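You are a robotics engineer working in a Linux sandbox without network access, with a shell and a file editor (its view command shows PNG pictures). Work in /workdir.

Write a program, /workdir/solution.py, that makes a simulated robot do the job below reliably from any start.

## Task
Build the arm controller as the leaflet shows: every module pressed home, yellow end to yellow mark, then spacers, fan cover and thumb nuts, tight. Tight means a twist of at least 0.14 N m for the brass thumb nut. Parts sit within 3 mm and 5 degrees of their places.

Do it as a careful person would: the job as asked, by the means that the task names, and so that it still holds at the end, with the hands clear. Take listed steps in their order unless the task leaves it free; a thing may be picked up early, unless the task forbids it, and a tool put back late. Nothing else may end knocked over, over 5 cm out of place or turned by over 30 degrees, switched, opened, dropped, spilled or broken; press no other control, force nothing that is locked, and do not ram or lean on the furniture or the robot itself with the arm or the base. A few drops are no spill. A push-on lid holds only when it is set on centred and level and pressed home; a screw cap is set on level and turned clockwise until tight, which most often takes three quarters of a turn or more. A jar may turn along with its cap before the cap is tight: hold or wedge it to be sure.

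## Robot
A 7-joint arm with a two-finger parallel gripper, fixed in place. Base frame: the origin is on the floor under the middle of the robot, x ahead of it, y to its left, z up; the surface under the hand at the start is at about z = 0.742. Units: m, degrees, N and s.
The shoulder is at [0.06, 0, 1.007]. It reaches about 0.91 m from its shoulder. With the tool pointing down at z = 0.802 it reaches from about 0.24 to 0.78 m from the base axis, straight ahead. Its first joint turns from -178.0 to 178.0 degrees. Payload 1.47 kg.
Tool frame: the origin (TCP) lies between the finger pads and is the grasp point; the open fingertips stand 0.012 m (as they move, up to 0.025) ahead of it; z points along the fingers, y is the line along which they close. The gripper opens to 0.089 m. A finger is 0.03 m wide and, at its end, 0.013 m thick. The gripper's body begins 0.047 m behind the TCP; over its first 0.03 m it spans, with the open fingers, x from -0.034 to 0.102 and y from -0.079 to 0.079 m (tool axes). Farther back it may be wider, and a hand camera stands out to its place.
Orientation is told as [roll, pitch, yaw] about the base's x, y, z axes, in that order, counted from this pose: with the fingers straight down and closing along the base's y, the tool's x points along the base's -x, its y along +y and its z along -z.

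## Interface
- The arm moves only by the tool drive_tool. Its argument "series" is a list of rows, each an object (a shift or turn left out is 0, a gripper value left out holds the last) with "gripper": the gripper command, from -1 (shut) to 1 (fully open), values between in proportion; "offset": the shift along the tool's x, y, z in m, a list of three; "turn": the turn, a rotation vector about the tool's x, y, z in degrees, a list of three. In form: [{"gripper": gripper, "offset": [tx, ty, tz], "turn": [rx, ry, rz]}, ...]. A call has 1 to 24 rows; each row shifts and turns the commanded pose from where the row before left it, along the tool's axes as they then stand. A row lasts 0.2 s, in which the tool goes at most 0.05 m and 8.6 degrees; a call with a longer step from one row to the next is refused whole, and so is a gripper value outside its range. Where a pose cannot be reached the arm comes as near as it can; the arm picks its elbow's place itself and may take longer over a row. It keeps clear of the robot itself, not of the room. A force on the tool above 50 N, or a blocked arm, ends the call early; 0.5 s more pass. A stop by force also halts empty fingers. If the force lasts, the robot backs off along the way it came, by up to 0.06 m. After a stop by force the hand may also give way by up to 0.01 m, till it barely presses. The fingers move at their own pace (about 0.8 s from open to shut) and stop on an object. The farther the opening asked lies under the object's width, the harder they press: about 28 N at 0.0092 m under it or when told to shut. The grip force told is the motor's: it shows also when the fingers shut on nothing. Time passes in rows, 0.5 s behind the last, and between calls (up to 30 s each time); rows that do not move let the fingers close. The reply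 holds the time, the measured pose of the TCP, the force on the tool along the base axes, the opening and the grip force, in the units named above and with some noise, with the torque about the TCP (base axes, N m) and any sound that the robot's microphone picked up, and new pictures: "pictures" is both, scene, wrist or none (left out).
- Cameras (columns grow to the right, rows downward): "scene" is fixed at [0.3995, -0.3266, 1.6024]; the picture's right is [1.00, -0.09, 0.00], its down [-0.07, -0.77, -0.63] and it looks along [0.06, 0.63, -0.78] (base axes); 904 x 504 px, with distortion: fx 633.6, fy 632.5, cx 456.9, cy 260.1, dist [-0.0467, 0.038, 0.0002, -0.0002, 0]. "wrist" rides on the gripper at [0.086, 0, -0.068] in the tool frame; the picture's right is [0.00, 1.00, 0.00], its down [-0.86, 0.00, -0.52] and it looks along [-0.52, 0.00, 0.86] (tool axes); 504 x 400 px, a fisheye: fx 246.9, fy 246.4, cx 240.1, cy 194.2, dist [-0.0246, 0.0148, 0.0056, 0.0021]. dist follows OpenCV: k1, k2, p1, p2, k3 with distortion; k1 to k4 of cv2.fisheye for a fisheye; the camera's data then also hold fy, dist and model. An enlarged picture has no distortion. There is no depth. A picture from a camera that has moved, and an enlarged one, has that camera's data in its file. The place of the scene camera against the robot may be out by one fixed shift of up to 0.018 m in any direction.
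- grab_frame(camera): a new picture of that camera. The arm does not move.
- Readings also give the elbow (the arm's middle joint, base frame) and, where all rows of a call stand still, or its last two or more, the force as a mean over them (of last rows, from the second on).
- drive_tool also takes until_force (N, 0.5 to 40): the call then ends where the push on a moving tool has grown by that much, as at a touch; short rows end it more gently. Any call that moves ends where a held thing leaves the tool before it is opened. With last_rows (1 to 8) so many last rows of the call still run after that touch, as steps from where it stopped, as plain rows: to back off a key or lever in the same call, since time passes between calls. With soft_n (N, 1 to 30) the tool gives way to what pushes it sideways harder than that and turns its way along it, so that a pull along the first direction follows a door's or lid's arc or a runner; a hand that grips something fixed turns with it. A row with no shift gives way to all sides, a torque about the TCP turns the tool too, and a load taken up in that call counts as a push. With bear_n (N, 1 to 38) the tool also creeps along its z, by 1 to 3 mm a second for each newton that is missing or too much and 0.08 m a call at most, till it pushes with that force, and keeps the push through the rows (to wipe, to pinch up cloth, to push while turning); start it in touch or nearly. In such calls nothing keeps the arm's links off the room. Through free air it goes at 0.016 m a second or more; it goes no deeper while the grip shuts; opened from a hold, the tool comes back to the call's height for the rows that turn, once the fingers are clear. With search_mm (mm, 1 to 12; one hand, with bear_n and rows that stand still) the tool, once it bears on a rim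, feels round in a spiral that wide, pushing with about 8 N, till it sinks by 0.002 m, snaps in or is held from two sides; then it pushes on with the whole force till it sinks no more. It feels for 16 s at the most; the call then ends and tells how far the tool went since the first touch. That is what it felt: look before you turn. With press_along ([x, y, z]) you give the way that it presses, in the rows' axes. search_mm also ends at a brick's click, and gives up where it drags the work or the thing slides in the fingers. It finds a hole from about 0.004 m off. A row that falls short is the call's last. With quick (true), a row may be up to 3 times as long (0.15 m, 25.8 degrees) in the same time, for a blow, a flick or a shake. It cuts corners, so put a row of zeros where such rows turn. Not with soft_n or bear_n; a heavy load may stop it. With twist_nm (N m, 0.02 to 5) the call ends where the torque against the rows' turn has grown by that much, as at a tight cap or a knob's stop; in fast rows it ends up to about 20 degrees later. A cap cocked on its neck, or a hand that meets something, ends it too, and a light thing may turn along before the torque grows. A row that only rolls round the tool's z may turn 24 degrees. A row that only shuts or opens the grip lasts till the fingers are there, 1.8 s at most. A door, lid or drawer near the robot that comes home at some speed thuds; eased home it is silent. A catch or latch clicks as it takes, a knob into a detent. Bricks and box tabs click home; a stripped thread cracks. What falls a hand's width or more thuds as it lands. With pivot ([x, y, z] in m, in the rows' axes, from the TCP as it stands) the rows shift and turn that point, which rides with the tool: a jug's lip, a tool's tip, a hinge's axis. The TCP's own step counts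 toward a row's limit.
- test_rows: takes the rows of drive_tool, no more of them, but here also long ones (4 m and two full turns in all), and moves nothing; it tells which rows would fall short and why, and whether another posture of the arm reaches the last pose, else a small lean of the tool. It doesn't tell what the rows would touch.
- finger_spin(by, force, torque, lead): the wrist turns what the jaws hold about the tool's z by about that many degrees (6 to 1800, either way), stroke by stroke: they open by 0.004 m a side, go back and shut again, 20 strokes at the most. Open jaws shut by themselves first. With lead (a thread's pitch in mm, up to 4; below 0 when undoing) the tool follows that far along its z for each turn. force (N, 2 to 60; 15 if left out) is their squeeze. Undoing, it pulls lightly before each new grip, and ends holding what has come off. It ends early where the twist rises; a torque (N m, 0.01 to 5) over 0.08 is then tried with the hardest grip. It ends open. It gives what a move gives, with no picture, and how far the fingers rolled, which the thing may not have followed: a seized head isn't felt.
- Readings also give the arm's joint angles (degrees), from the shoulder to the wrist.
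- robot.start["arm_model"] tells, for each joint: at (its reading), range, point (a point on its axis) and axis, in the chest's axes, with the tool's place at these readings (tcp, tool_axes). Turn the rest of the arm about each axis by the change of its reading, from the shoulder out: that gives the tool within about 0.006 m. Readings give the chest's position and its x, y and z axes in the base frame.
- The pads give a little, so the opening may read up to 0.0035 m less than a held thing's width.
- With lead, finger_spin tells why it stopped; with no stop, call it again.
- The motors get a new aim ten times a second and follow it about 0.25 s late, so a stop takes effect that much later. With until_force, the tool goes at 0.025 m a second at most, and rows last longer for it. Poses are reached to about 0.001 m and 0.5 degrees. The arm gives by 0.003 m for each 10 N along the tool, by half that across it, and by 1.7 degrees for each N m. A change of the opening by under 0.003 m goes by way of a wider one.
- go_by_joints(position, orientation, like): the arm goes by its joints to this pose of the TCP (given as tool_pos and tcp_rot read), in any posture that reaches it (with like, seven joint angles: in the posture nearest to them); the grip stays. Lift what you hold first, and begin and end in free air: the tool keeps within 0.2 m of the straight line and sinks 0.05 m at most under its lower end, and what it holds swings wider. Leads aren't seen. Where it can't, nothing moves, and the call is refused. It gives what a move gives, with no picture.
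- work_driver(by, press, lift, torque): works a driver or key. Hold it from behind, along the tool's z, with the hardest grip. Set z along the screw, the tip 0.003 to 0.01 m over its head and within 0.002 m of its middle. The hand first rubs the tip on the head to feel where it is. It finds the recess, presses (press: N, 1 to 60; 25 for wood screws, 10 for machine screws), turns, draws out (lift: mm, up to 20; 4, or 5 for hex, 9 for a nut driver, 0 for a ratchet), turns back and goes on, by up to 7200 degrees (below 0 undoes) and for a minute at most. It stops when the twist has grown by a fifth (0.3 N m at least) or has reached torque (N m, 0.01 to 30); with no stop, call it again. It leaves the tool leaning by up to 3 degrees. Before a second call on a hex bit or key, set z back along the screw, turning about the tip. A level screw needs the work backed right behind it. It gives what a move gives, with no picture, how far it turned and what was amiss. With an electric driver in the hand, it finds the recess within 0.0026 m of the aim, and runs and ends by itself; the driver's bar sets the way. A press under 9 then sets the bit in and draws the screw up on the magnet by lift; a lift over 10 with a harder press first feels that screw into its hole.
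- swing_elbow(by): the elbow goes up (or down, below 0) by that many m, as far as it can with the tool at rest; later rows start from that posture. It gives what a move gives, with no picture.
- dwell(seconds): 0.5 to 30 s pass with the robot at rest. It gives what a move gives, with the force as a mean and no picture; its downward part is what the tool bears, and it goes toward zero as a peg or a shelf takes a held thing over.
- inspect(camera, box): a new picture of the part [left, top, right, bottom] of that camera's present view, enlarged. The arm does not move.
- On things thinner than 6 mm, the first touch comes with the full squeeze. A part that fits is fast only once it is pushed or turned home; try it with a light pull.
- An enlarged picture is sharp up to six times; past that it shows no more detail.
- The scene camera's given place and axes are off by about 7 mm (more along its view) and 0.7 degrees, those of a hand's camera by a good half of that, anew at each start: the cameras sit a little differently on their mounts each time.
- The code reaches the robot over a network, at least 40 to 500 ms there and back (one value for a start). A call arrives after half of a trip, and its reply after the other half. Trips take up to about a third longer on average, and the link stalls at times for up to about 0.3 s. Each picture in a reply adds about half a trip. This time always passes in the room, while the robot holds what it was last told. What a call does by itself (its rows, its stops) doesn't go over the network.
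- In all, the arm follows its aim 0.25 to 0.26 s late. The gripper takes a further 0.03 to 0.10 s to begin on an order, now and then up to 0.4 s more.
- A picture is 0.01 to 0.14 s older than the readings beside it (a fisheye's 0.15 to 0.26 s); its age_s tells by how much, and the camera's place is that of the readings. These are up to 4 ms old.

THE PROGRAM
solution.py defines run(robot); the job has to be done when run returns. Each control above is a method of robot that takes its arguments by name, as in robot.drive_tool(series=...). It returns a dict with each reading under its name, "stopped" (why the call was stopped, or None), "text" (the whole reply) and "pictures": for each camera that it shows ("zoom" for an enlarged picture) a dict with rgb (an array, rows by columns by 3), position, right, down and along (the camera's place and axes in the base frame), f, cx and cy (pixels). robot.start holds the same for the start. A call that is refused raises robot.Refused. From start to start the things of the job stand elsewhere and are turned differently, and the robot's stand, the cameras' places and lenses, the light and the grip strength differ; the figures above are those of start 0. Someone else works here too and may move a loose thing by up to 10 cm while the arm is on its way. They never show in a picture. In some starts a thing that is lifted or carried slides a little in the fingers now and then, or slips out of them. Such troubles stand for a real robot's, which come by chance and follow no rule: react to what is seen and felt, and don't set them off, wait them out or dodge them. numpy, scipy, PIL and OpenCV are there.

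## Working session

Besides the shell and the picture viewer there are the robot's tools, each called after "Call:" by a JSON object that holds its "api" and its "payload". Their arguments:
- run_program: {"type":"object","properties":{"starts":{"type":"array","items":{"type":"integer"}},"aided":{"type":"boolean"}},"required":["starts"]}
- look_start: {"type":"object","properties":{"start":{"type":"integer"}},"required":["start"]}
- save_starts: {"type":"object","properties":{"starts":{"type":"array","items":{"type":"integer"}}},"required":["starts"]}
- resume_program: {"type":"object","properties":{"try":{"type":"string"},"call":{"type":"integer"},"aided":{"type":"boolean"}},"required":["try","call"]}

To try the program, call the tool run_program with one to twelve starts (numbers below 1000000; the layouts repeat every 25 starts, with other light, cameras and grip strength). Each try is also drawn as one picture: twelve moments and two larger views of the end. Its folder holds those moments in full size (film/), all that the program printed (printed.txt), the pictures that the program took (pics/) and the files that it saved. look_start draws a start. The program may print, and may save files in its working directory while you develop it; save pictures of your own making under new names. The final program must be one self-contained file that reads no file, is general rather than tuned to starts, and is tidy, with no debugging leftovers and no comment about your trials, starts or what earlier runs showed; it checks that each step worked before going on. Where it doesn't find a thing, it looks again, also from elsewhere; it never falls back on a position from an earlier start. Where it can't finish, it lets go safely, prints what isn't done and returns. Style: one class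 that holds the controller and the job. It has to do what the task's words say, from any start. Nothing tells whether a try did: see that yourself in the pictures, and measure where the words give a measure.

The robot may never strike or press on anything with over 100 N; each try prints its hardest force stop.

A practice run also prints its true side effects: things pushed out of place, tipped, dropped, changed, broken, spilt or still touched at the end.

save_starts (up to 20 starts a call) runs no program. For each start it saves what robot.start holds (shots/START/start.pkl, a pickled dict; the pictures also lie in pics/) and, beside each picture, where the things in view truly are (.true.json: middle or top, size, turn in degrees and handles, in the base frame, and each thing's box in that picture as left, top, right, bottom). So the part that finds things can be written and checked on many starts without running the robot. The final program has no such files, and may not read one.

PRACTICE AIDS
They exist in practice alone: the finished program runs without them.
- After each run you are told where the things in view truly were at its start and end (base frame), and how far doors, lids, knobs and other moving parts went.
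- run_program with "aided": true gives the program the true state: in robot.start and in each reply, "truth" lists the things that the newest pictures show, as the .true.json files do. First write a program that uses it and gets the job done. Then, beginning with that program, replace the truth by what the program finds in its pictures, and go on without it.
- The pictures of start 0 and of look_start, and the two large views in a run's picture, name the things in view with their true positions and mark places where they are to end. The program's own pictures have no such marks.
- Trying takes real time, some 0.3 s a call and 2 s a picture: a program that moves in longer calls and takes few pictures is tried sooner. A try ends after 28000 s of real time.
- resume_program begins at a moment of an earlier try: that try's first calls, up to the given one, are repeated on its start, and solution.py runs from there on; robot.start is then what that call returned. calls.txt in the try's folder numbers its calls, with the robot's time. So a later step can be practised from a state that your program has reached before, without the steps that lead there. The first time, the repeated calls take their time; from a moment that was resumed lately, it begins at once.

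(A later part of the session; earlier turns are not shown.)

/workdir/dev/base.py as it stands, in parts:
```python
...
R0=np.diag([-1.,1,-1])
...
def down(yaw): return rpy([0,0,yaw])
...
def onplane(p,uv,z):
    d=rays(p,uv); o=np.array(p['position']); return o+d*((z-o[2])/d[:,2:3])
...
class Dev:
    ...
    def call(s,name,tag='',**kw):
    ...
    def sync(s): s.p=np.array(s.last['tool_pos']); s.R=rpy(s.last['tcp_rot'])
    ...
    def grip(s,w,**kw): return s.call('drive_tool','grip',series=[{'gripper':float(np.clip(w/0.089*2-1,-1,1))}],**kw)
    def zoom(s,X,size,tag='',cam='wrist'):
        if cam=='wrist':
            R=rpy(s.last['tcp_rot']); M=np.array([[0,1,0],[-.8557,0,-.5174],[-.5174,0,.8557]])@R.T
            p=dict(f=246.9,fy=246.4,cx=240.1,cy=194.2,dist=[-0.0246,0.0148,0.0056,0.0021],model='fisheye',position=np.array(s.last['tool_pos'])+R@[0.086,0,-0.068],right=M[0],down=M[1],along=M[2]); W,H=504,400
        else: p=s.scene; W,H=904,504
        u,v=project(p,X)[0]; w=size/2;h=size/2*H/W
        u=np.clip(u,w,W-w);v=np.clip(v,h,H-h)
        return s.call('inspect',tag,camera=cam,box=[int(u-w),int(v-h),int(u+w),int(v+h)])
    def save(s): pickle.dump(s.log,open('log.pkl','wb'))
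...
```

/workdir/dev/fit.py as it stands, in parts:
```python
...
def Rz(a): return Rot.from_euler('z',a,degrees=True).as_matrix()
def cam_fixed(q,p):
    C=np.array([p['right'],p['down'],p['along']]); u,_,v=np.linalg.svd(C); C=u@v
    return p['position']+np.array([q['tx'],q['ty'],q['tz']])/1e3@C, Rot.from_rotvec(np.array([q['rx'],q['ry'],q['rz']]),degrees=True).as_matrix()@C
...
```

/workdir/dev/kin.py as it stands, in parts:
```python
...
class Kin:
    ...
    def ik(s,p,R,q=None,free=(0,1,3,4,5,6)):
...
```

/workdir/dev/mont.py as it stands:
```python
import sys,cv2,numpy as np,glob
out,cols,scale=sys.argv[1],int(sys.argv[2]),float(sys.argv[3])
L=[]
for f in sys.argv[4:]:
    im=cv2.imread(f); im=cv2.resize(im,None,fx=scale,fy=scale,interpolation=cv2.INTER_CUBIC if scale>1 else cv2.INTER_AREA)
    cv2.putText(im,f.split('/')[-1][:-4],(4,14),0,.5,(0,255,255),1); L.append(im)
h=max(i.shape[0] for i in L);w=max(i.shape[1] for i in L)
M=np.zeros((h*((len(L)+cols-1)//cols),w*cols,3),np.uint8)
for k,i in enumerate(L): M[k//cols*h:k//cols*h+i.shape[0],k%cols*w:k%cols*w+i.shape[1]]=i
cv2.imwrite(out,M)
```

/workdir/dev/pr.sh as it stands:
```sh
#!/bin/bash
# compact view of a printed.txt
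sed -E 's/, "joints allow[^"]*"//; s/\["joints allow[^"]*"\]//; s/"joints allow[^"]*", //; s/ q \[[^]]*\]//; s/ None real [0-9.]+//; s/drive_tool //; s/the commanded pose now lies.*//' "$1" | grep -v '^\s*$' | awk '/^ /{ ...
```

View /workdir/tmp/m.png

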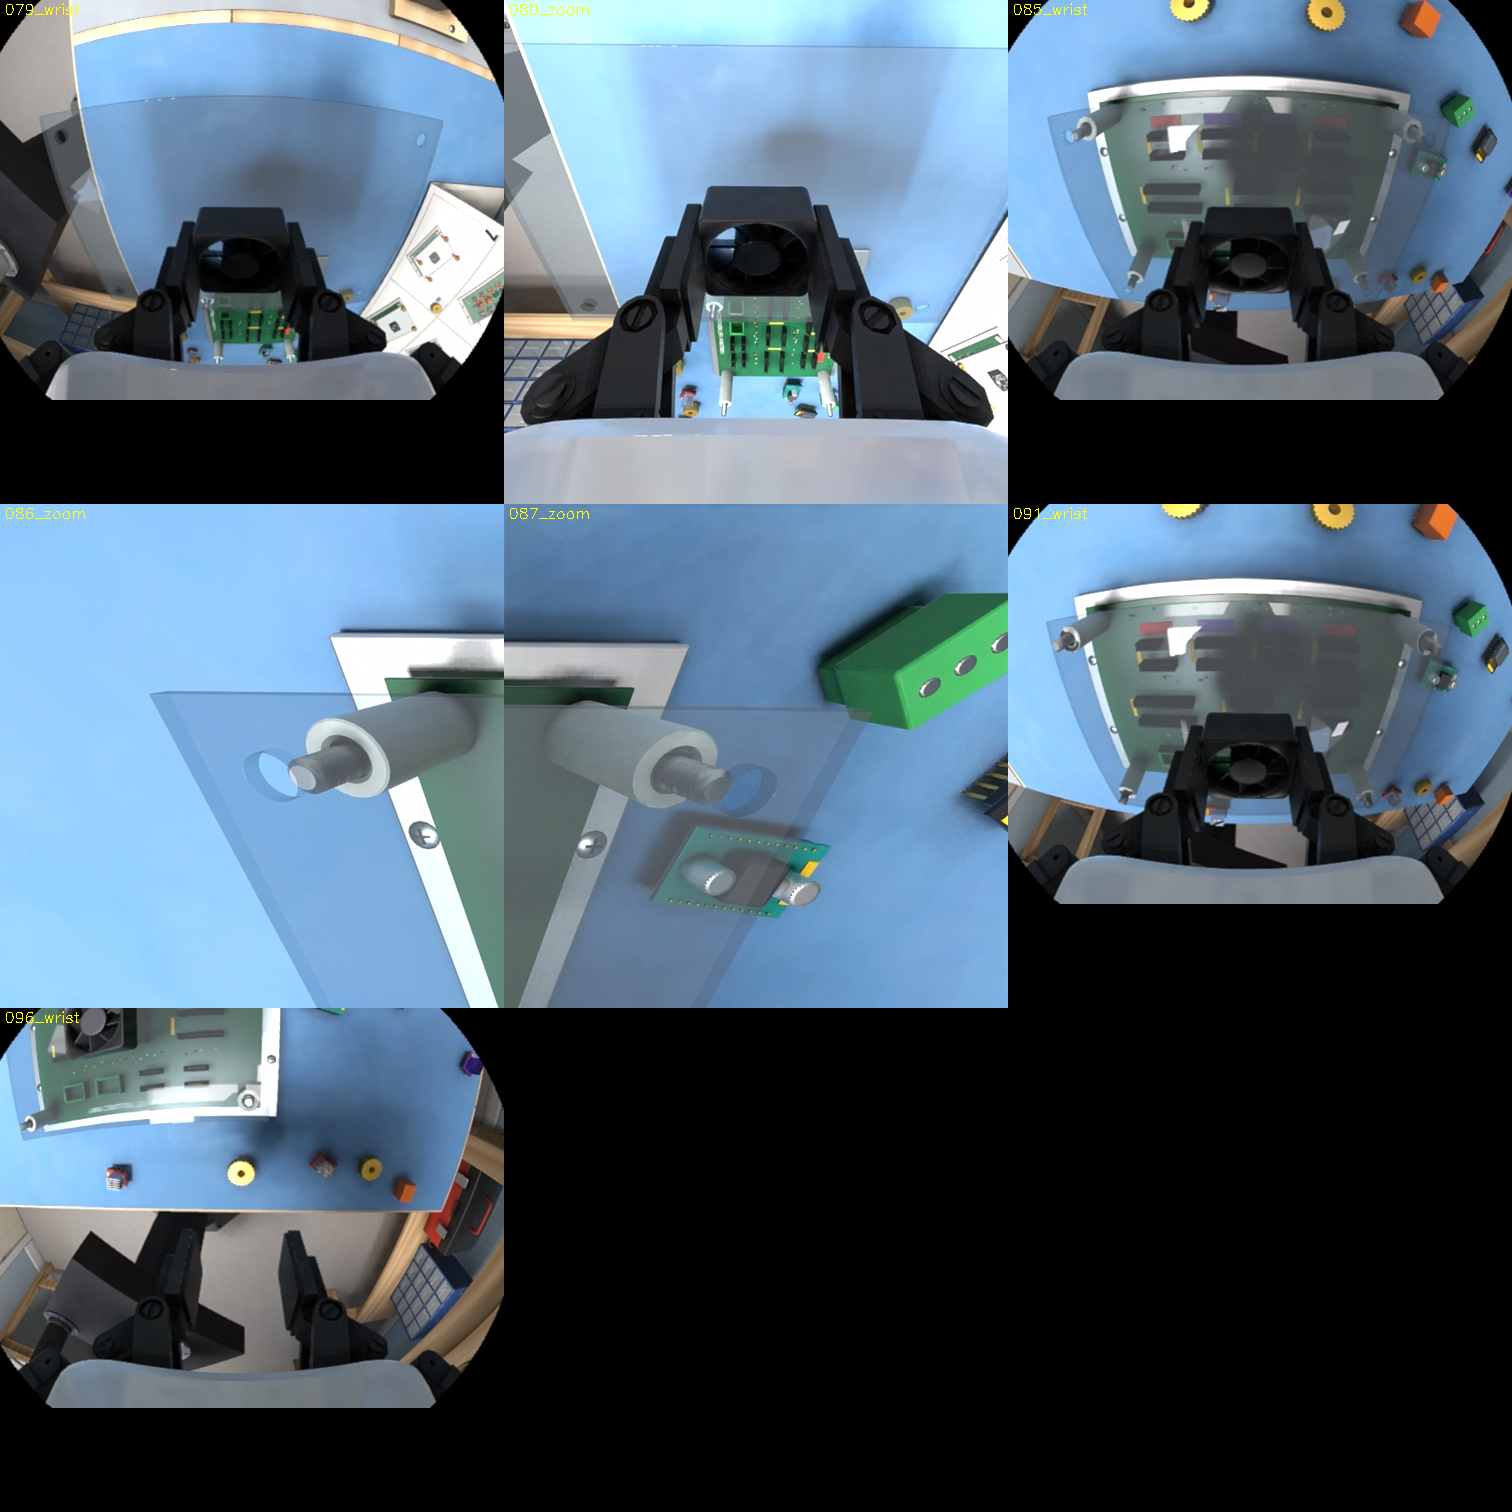

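```bash
cd /workdir; cat dev/load.py; cat > dev/e6.py <<'EOF'
import sys; sys.path.insert(0,'/workdir/dev')
from fit import *
from kin import Kin
def tip(gap): return 0.0253-(0.055-np.sqrt(.055**2-(gap/2-.0085)**2))
B=np.array([0.44385,0.2887,0.7526]); BY=-44.95; RB=Rz(BY)
PAR=pickle.load(open('/workdir/tmp/par2.pkl','rb'))
def run(robot):
    st=pickle.load(open('/workdir/shots/1/start.pkl','rb'))
    robot.start.setdefault('pictures',{})
    d=Dev(robot); d.scene=st['pictures']['scene']; k=Kin(st)
    def move(p,R=None,**kw):
        r=d.move(p,R,**kw)
        if 'out of reach' in r['text'] or (r['stopped'] and 'until_force' not in kw): raise RuntimeError('move')
        return r
    def joints(p,R):
        q=k.ik(np.array(p),R); print('like',np.round(q))
        r=d.call('go_by_joints',position=list(map(float,p)),orientation=Rot.from_matrix(R@R0).as_euler('xyz',degrees=True).tolist(),like=q.tolist()); d.p=np.array(p);d.R=R
    def precise(p,R,tag=''):
        move(p,R,tag=tag,still=2)
        e=np.array(p)-d.last['tool_pos']
        if 0.004>np.linalg.norm(e)>0.0006: move(d.p+e*0.7,tag='fix',still=2)
    def nut(c):
        p=d.zoom(np.r_[c,.75],90,'nut')['pictures']['zoom']
        pos,C=cam_fixed(PAR,p); q=dict(p,position=pos,right=C[0],down=C[1],along=C[2])
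        im=p['rgb'].astype(int); m=((im[...,0]-im[...,2])>40)&(im[...,1]-im[...,2]>25)&(im[...,1]>.6*im[...,0])
        n,l,s,cen=cv2.connectedComponentsWithStats(m.astype(np.uint8)); i=1+s[1:,4].argmax(); x,y,w,h,_=s[i]
        return onplane(q,[x+w/2-.5,y+h/2-.5],.748)[0][:2]
    try:
        for c,uv,off in (((.417,.142),(88,-58),(0,0)),((.505,.069),(-88,-58),(2,0))):
            print('==== nut'); R=down(-135); w=.022
            joints(np.r_[c,.82],R); d.grip(.036); d.call('dwell',seconds=.5); c=nut(c); print(c); X=np.r_[c,.742]
            precise(X+[0,0,tip(w)+.003],R,'grasp'); d.call('drive_tool','close',series=[{'gripper':-1}]); hz=d.last['tool_pos'][2]-.742
            d.zoom(X,90,'held')
            move(d.p+[0,0,0.09])
            S=B+RB@[uv[0]/1e3+off[0]/1e3,uv[1]/1e3+off[1]/1e3,0.042]; R=down(BY-90)
            move(np.r_[S[:2],d.p[2]],R)
            precise(S+[0,0,hz+0.004],R,'hover'); d.zoom(S+[0,0,.008],120,'hover')
            r=move(d.p-[0,0,.012],tag='push',until_force=4,step=.002); print('   depth',round((S[2]+hz-r['tool_pos'][2])*1e3,1))
            d.zoom(S+[0,0,.008],120,'on')
            for j in range(3):
                r=d.call('finger_spin',by=1800,force=20,torque=0.2,lead=1.0); d.sync(); print('   depth',round((S[2]+hz-r['tool_pos'][2])*1e3,1))
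                d.zoom(S+[0,0,.008],120,'spun')
                if r['stopped']: break
            move(d.p+[0,0,0.06]); d.call('grab_frame',camera='wrist')
    finally: d.save()
EOF
cp dev/e6.py solution.py
```

```text
import sys; sys.path.insert(0,'/workdir/dev')
from base import *
import glob, json
def load_run(run):
    out=[]
    for f in sorted(glob.glob(f'{run}/pics/*.png')):
        p=json.load(open(f[:-4]+'.json'))
        for k in ('position','right','down','along'): p[k]=np.array(p[k])
        p['file']=f; p['rgb']=cv2.imread(f)[:,:,::-1].copy(); out.append(p)
    return out
def with_log(run):
    pics=load_run(run); log=pickle.load(open(f'{run}/log.pkl','rb'))
    pics=[p for p in pics if not os.path.basename(p['file']).startswith('000')]
    i=0
    for e in log:
        for c in e['pictures']:
            if c=='both': continue
            pics[i].update(tag=e['tag'],pose=e['pose'],cam=c,gap=e.get('gap'),kw=e['kw']); i+=1
    return pics
```

Call:
{"api": "resume_program", "payload": {"try": "008_start1", "call": 80, "aided": true}}

```text
start 1: the program ran to its end; ended at 311 s after 40 calls; force stops 0; side effects: none; picture: runs/009_start1/film.png
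truly, at the start (base frame, m): white cover spacer middle [0.366, 0.202, 0.758], turned -129.0 degrees; white cover spacer middle [0.311, 0.595, 0.758], turned -64.0 degrees; white cover spacer middle [0.266, 0.281, 0.758], turned 71.0 degrees; white cover spacer middle [0.224, 0.54, 0.758], turned -11.0 degrees; clear fan cover middle [0.271, 0.426, 0.753], turned 45.0 degrees; red driver module middle [0.334, 0.22, 0.753], turned -54.0 degrees; purple driver module middle [0.73, 0.145, 0.753], turned 133.0 degrees; purple driver module middle [0.663, 0.08, 0.753], turned -160.0 degrees; red driver module middle [0.473, 0.099, 0.753], turned 104.0 degrees; blue processor stick middle [0.699, 0.22, 0.749], turned -65.0 degrees; black radio module middle [0.627, 0.175, 0.749], turned 19.0 degrees; teal power module middle [0.562, 0.205, 0.752], turned 127.0 degrees; orange relay middle [0.525, 0.021, 0.753], turned 42.0 degrees; orange relay middle [0.608, 0.304, 0.753], turned 22.0 degrees; green terminal plug middle [0.839, 0.291, 0.752], turned -52.0 degrees; green terminal plug middle [0.605, 0.232, 0.752], turned 177.0 degrees
truly, at the end (base frame, m): white cover spacer middle [0.466, 0.185, 0.769], turned -129.0 degrees; white cover spacer middle [0.548, 0.268, 0.769], turned -111.0 degrees; white cover spacer middle [0.341, 0.309, 0.769], turned 70.0 degrees; white cover spacer middle [0.423, 0.392, 0.769], turned -11.0 degrees; clear fan cover middle [0.444, 0.289, 0.796], turned -46.0 degrees; red driver module middle [0.334, 0.22, 0.753], turned -54.0 degrees; purple driver module middle [0.73, 0.145, 0.753], turned 133.0 degrees; purple driver module middle [0.663, 0.08, 0.753], turned -160.0 degrees; red driver module middle [0.473, 0.099, 0.753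], turned 104.0 degrees; blue processor stick middle [0.699, 0.22, 0.749], turned -65.0 degrees; black radio module middle [0.627, 0.175, 0.749], turned 19.0 degrees; teal power module middle [0.562, 0.205, 0.752], turned 127.0 degrees; orange relay middle [0.525, 0.021, 0.753], turned 42.0 degrees; orange relay middle [0.608, 0.304, 0.753], turned 22.0 degrees; green terminal plug middle [0.839, 0.291, 0.752], turned -52.0 degrees; green terminal plug middle [0.605, 0.232, 0.752], turned 177.0 degrees
]
31 drive_tool  t 286.5 [0.3413, 0.3095, 0.8601] [0.1, -0.1, -135.1] F [0.0, 0.7, -0.5] M [0.0, 0.03, 0.0] gap 0.0208 27.9 q [26.2, -0.6, 21.6, 136.8, 0.2, 43.9, 2.7] None real 3.0
      ["joints allow a turn about the tool's z of: [170.0, -170.0]"]
      err mm [-0.7  1.1 -0.1] deg [-0.14  0.   -0.15]
32 drive_tool hover t 287.8 [0.3417, 0.3088, 0.8267] [0.1, -0.1, -135.1] F [0.1, -0.2, -0.5] M [-0.02, -0.01, 0.01] gap 0.0208 27.7 q [26.2, 3.8, 21.4, 138.5, -2.4, 38.0, 4.5] None real 1.7
      ['mean force: [0.06, 0.37, -0.39]', "joints allow a turn about the tool's z of: [170.0, -180.0]"]
      err mm [-0.3  0.4 -0.5] deg [-0.14  0.   -0.15]
33 drive_tool fix t 289.0 [0.3418, 0.3088, 0.8269] [0.1, -0.1, -135.1] F [0.3, 0.0, 0.2] M [-0.01, -0.03, 0.0] gap 0.0208 27.7 q [26.2, 3.8, 21.4, 138.5, -2.4, 38.1, 4.5] None real 1.4
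      ['mean force: [-0.18, -0.08, -0.15]', "joints allow a turn about the tool's z of: [170.0, -180.0]"]
      err mm [-0.4  0.7 -0.7] deg [-0.14  0.   -0.15]
34 inspect hover 3.87 times; it has an f, cx and cy of its own real 1.6
35 drive_tool push t 290.6 [0.3423, 0.3092, 0.824] [0.1, -0.1, -135.1] F [0.2, -0.8, -0.3] M [-0.02, 0.02, -0.02] gap 0.0208 28.3 q [26.2, 4.3, 21.4, 138.5, -2.7, 37.6, 4.7] stopped in row 5: the force on the tool changed by as much as was asked; the commanded pose now lies on the row's line, as far along as the tool got real 2.1
      ["joints allow a turn about the tool's z of: [170.0, -180.0]", "stopped in row 5: the force on the tool changed by as much as was asked; the commanded pose now lies on the row's line, as far along as the tool got"]
      err mm [0.1 1.1 8.4] deg [-0.14  0.   -0.15]
   depth -0.8
36 inspect on 3.85 times; it has an f, cx and cy of its own real 2.4
37 finger_spin  t 309.9 [0.3412, 0.3092, 0.8209] [0.0, -0.1, -105.0] F [1.2, 0.1, 0.5] M [-0.04, 0.01, 0.0] gap 0.0002 22.7 q [24.4, 4.7, 23.2, 138.8, -3.2, 37.0, -24.9] the grip shut on nothing real 18.1
      ['mean force: [0.14, 0.03, 0.03]', 'fingers rolled: 150.0', 'strokes: 2', 'stopped: the grip shut on nothing']
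   depth 2.3
38 inspect spun 3.82 times; it has an f, cx and cy of its own real 1.9
39 drive_tool  t 311.1 [0.3401, 0.3078, 0.8816] [0.1, 0.0, -105.0] F [0.5, -0.1, -0.2] M [0.0, -0.03, 0.02] gap 0.0002 22.8 q [24.1, -3.6, 23.5, 135.8, 1.9, 47.5, -28.7] None real 0.9
      ["joints allow a turn about the tool's z of: [200.0, -140.0]"]
      err mm [-1.1 -1.4  0.7] deg [ 0.07 -0.12  0.  ]
40 grab_frame  taken real 1.4
```

```bash
cd /workdir; dev/pr.sh runs/009_start1/printed.txt 330; ls runs/009_start1/pics/*.png; python3 dev/mont.py tmp/m.png 4 0.75 $(ls runs/009_start1/pics/*.png | tail -14)
```

```text
==== nut
like [ 22.  -1.   0. 146.   0.  35. -23.]
1 go_by_joints  t 104.1 [0.4167, 0.1417, 0.8196] [0.0, -0.2, -134.8] F [0.3, -0.6, 0.0] M [0.0, 0.01, -0.03] gap 0.0406 0.2
2 grip t 105.1 [0.4168, 0.1418, 0.8198] [0.0, -0.1, -134.8] F [0.3, -1.3, 0.2] M [0.0, 0.0, -0.03] gap 0.0363 0.1 ['mean force: [0.08, 0.07, 0.08]']
3 dwell  t 106.2 [0.4168, 0.1418, 0.8198] [0.0, -0.1, -134.8] F [0.9, 0.6, 0.4] M [0.01, -0.04, -0.03] gap 0.0363 0.1 ['mean force: [0.1, 0.11, -0.06]']
4 inspect nut 5.49 times; it has an f, cx and cy of its own real 1.0
[0.4148 0.1406]
5 grasp t 107.8 [0.4149, 0.1397, 0.7706] [0.0, -0.1, -134.8] F [0.0, 0.5, 0.1] M [0.02, 0.01, 0.0] gap 0.0363 0.0 ['mean force: [-0.02, 0.2, 0.2]'] err mm [ 0.1 -0.9  0.4] deg [-0.07  0.07  0.2 ]
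6 fix t 109.0 [0.4149, 0.1406, 0.7695] [0.0, -0.1, -134.8] F [-0.3, -0.6, 0.3] M [0.02, 0.04, 0.01] gap 0.0363 0.1 ['mean force: [0.0, 0.15, 0.06]'] err mm [ 0.1 -0.6 -0.5] deg [-0.07  0.07  0.2 ]
7 close t 110.2 [0.4149, 0.1406, 0.7695] [0.0, -0.1, -134.8] F [0.5, 0.0, -0.4] M [0.01, 0.0, -0.02] gap 0.0213 27.9 ['mean force: [0.15, -0.15, -0.11]']
8 inspect held 5.31 times; it has an f, cx and cy of its own real 1.6
9  t 111.6 [0.4134, 0.1417, 0.8597] [0.0, -0.1, -134.8] F [0.7, -1.0, -0.9] M [0.0, 0.02, 0.01] gap 0.0213 28.3 err mm [-1.4  0.5 -0.3] deg [-0.07  0.07  0.2 ]
10  t 112.6 [0.4647, 0.1868, 0.8596] [0.0, -0.1, -134.8] F [-0.4, 0.4, -0.5] M [-0.02, 0.03, 0.01] gap 0.0213 27.4 err mm [-0.5  1.3 -0.4] deg [-0.07  0.07  0.15]
11 hover t 113.8 [0.4651, 0.1856, 0.8266] [0.0, -0.1, -134.8] F [-0.1, 0.4, -0.5] M [0.01, 0.0, 0.05] gap 0.0213 27.4 ['mean force: [0.24, -0.17, -0.46]'] err mm [-0.1  0.1  0.5] deg [-0.07  0.07  0.15]
12 inspect hover 3.87 times; it has an f, cx and cy of its own real 1.4
13 push t 115.3 [0.4653, 0.1858, 0.823] [0.0, -0.1, -134.8] F [-0.5, 1.0, 0.0] M [0.0, 0.01, 0.0] gap 0.0213 27.6 stopped in row 4: the force on the tool changed by as much as was asked;  ["stopped in row 4: the force on the tool changed by as much as was asked;  err mm [0.1 0.3 8.9] deg [-0.07  0.07  0.15] depth -0.9
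14 inspect on 3.84 times; it has an f, cx and cy of its own real 1.4
15 finger_spin  t 175.3 [0.4653, 0.1852, 0.8194] [-0.1, -0.2, 44.9] F [-0.4, -0.2, -0.4] M [-0.04, 0.01, 0.0] gap 0.0323 0.0 ['mean force: [-0.08, -0.11, -0.22]', 'fingers rolled: 1080.0', 'strokes: 7'] depth 2.7
16 inspect spun 3.81 times; it has an f, cx and cy of its own real 1.8
17 finger_spin  t 243.0 [0.4651, 0.1856, 0.8167] [-0.6, -0.2, 44.1] F [0.5, -0.7, -0.3] M [-0.04, 0.02, -0.01] gap 0.0323 0.1 ['mean force: [-0.03, -0.07, -0.05]', 'fingers rolled: 1080.0', 'strokes: 7'] depth 5.4
18 inspect spun 3.80 times; it has an f, cx and cy of its own real 1.9
19 finger_spin  t 274.8 [0.4656, 0.1854, 0.8163] [-0.2, 1.0, -161.3] F [-0.6, -0.1, 0.9] M [0.03, 0.01, -0.01] gap 0.0323 0.1 the twist at the wrist rose to the torque asked for real 41.1 ['mean force: [0.07, 0.03, -0.02]', 'fingers rolled: 184.0', 'strokes: 4', 'stopped: the twist at the wrist rose to the torque asked for'] dep
20 inspect spun 3.79 times; it has an f, cx and cy of its own real 2.0
21  t 275.9 [0.4649, 0.1847, 0.8755] [-0.2, 1.0, -161.3] F [-0.5, -0.1, 0.1] M [0.02, 0.03, 0.0] gap 0.0323 0.0 err mm [-0.7 -0.7 -0.8] deg [0. 0. 0.]
22 grab_frame  taken real 2.0
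==== nut
like [  9.  10.   0. 132.   0.  38. -36.]
23 go_by_joints  t 277.7 [0.5047, 0.0687, 0.8199] [-0.2, 0.1, -134.9] F [-0.3, -0.5, -0.1] M [0.02, 0.04, 0.02] gap 0.0323 0.0
24 grip t 279.1 [0.505, 0.0688, 0.82] [-0.1, 0.1, -135.0] F [-0.3, 1.0, -0.1] M [0.01, -0.01, -0.03] gap 0.0363 0.1 ['mean force: [-0.24, -0.18, 0.02]']
25 dwell  t 280.2 [0.505, 0.0688, 0.82] [-0.1, 0.1, -135.0] F [0.5, 0.6, -0.2] M [0.03, -0.01, -0.02] gap 0.0363 0.0 ['mean force: [0.01, 0.14, 0.19]']
26 inspect nut 5.49 times; it has an f, cx and cy of its own real 1.3
[0.5028 0.0634]
27 grasp t 281.8 [0.503, 0.0635, 0.7708] [-0.1, 0.2, -135.0] F [0.3, 0.6, 0.3] M [0.0, 0.01, -0.02] gap 0.0363 0.0 ['mean force: [0.24, -0.14, -0.5]'] err mm [0.2 0.1 0.6] deg [ 0.21 -0.07  0.  ]
28 close t 283.0 [0.5028, 0.0634, 0.7706] [-0.1, 0.1, -135.0] F [-1.0, 0.3, -1.0] M [-0.01, -0.01, 0.02] gap 0.022 28.0 ['mean force: [-0.2, -0.05, -0.29]']
29 inspect held 5.31 times; it has an f, cx and cy of its own real 1.4
30  t 284.3 [0.503, 0.0646, 0.8599] [-0.2, 0.1, -135.0] F [-0.2, 0.0, -1.4] M [-0.01, 0.04, 0.0] gap 0.022 28.0 err mm [ 0.2  1.2 -0.3] deg [0.21 0.07 0.  ]
31  t 286.5 [0.3413, 0.3095, 0.8601] [0.1, -0.1, -135.1] F [0.0, 0.7, -0.5] M [0.0, 0.03, 0.0] gap 0.0208 27.9 err mm [-0.7  1.1 -0.1] deg [-0.14  0.   -0.15]
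32 hover t 287.8 [0.3417, 0.3088, 0.8267] [0.1, -0.1, -135.1] F [0.1, -0.2, -0.5] M [-0.02, -0.01, 0.01] gap 0.0208 27.7 ['mean force: [0.06, 0.37, -0.39]'] err mm [-0.3  0.4 -0.5] deg [-0.14  0.   -0.15]
33 fix t 289.0 [0.3418, 0.3088, 0.8269] [0.1, -0.1, -135.1] F [0.3, 0.0, 0.2] M [-0.01, -0.03, 0.0] gap 0.0208 27.7 ['mean force: [-0.18, -0.08, -0.15]'] err mm [-0.4  0.7 -0.7] deg [-0.14  0.   -0.15]
34 inspect hover 3.87 times; it has an f, cx and cy of its own real 1.6
35 push t 290.6 [0.3423, 0.3092, 0.824] [0.1, -0.1, -135.1] F [0.2, -0.8, -0.3] M [-0.02, 0.02, -0.02] gap 0.0208 28.3 stopped in row 5: the force on the tool changed by as much as was asked;  ["stopped in row 5: the force on the tool changed by as much as was asked;  err mm [0.1 1.1 8.4] deg [-0.14  0.   -0.15] depth -0.8
36 inspect on 3.85 times; it has an f, cx and cy of its own real 2.4
37 finger_spin  t 309.9 [0.3412, 0.3092, 0.8209] [0.0, -0.1, -105.0] F [1.2, 0.1, 0.5] M [-0.04, 0.01, 0.0] gap 0.0002 22.7 the grip shut on nothing real 18.1 ['mean force: [0.14, 0.03, 0.03]', 'fingers rolled: 150.0', 'strokes: 2', 'stopped: the grip shut on nothing'] depth 2.3
38 inspect spun 3.82 times; it has an f, cx and cy of its own real 1.9
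39  t 311.1 [0.3401, 0.3078, 0.8816] [0.1, 0.0, -105.0] F [0.5, -0.1, -0.2] M [0.0, -0.03, 0.02] gap 0.0002 22.8 err mm [-1.1 -1.4  0.7] deg [ 0.07 -0.12  0.  ]
40 grab_frame  taken real 1.4
runs/009_start1/pics/102_zoom.png
runs/009_start1/pics/107_zoom.png
runs/009_start1/pics/111_zoom.png
runs/009_start1/pics/113_zoom.png
runs/009_start1/pics/116_zoom.png
runs/009_start1/pics/119_zoom.png
runs/009_start1/pics/122_zoom.png
runs/009_start1/pics/124_wrist.png
runs/009_start1/pics/128_zoom.png
runs/009_start1/pics/131_zoom.png
runs/009_start1/pics/136_zoom.png
runs/009_start1/pics/139_zoom.png
runs/009_start1/pics/142_zoom.png
runs/009_start1/pics/144_wrist.png
```

View /workdir/tmp/m.png

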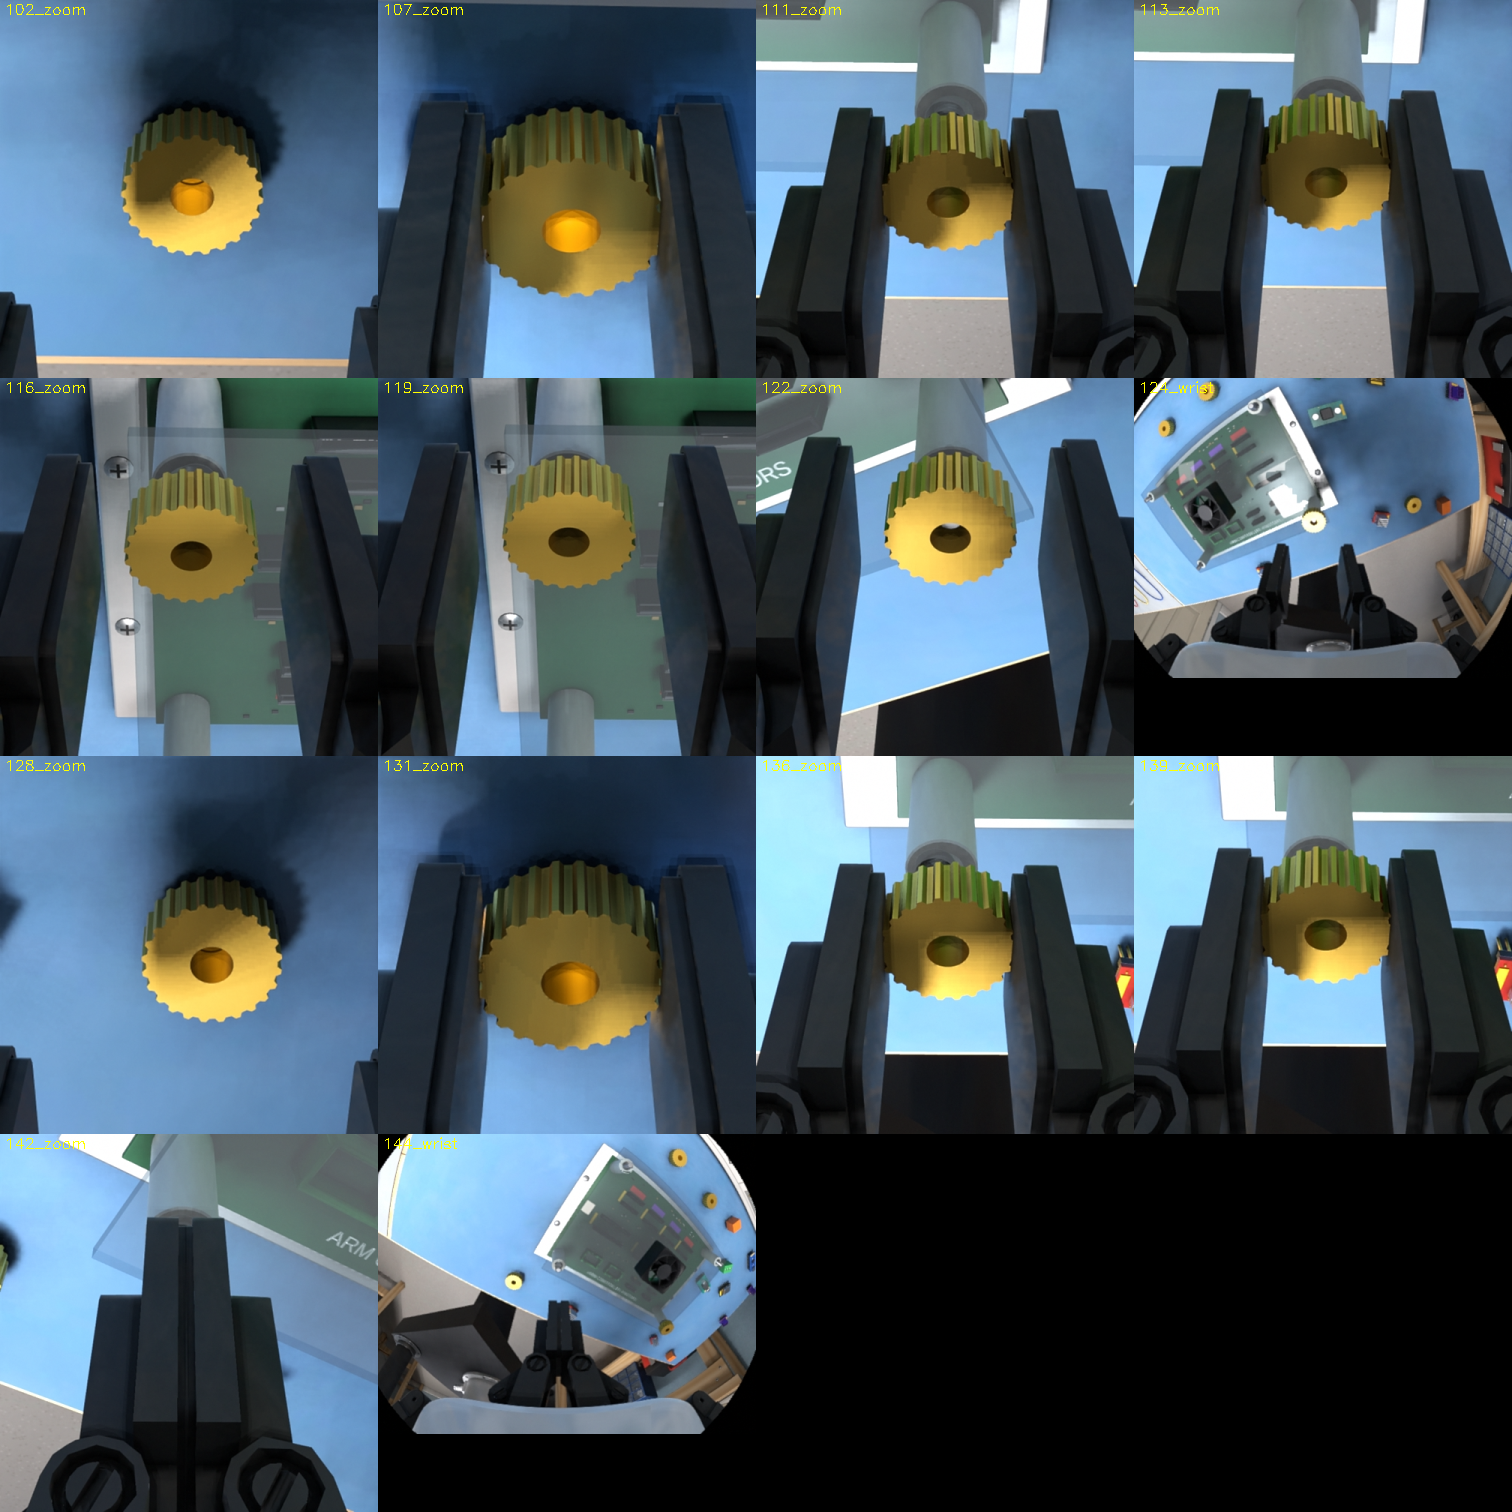

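```bash
cd /workdir; ls shots/0 shots/0/pics; python3 dev/mont.py tmp/m.png 2 1.0 $(for s in 0 2 3 4 5 6; do ls shots/$s/pics/*scene.png; done); python3 dev/mont.py tmp/m2.png 2 1.0 $(for s in 7 8 9 10 11 12; do ls shots/$s/pics/*scene.png; done)
```

```text
shots/0:
pics
start.pkl

shots/0/pics:
000_scene.json
000_scene.png
000_scene.true.json
000_wrist.json
000_wrist.png
000_wrist.true.json
```

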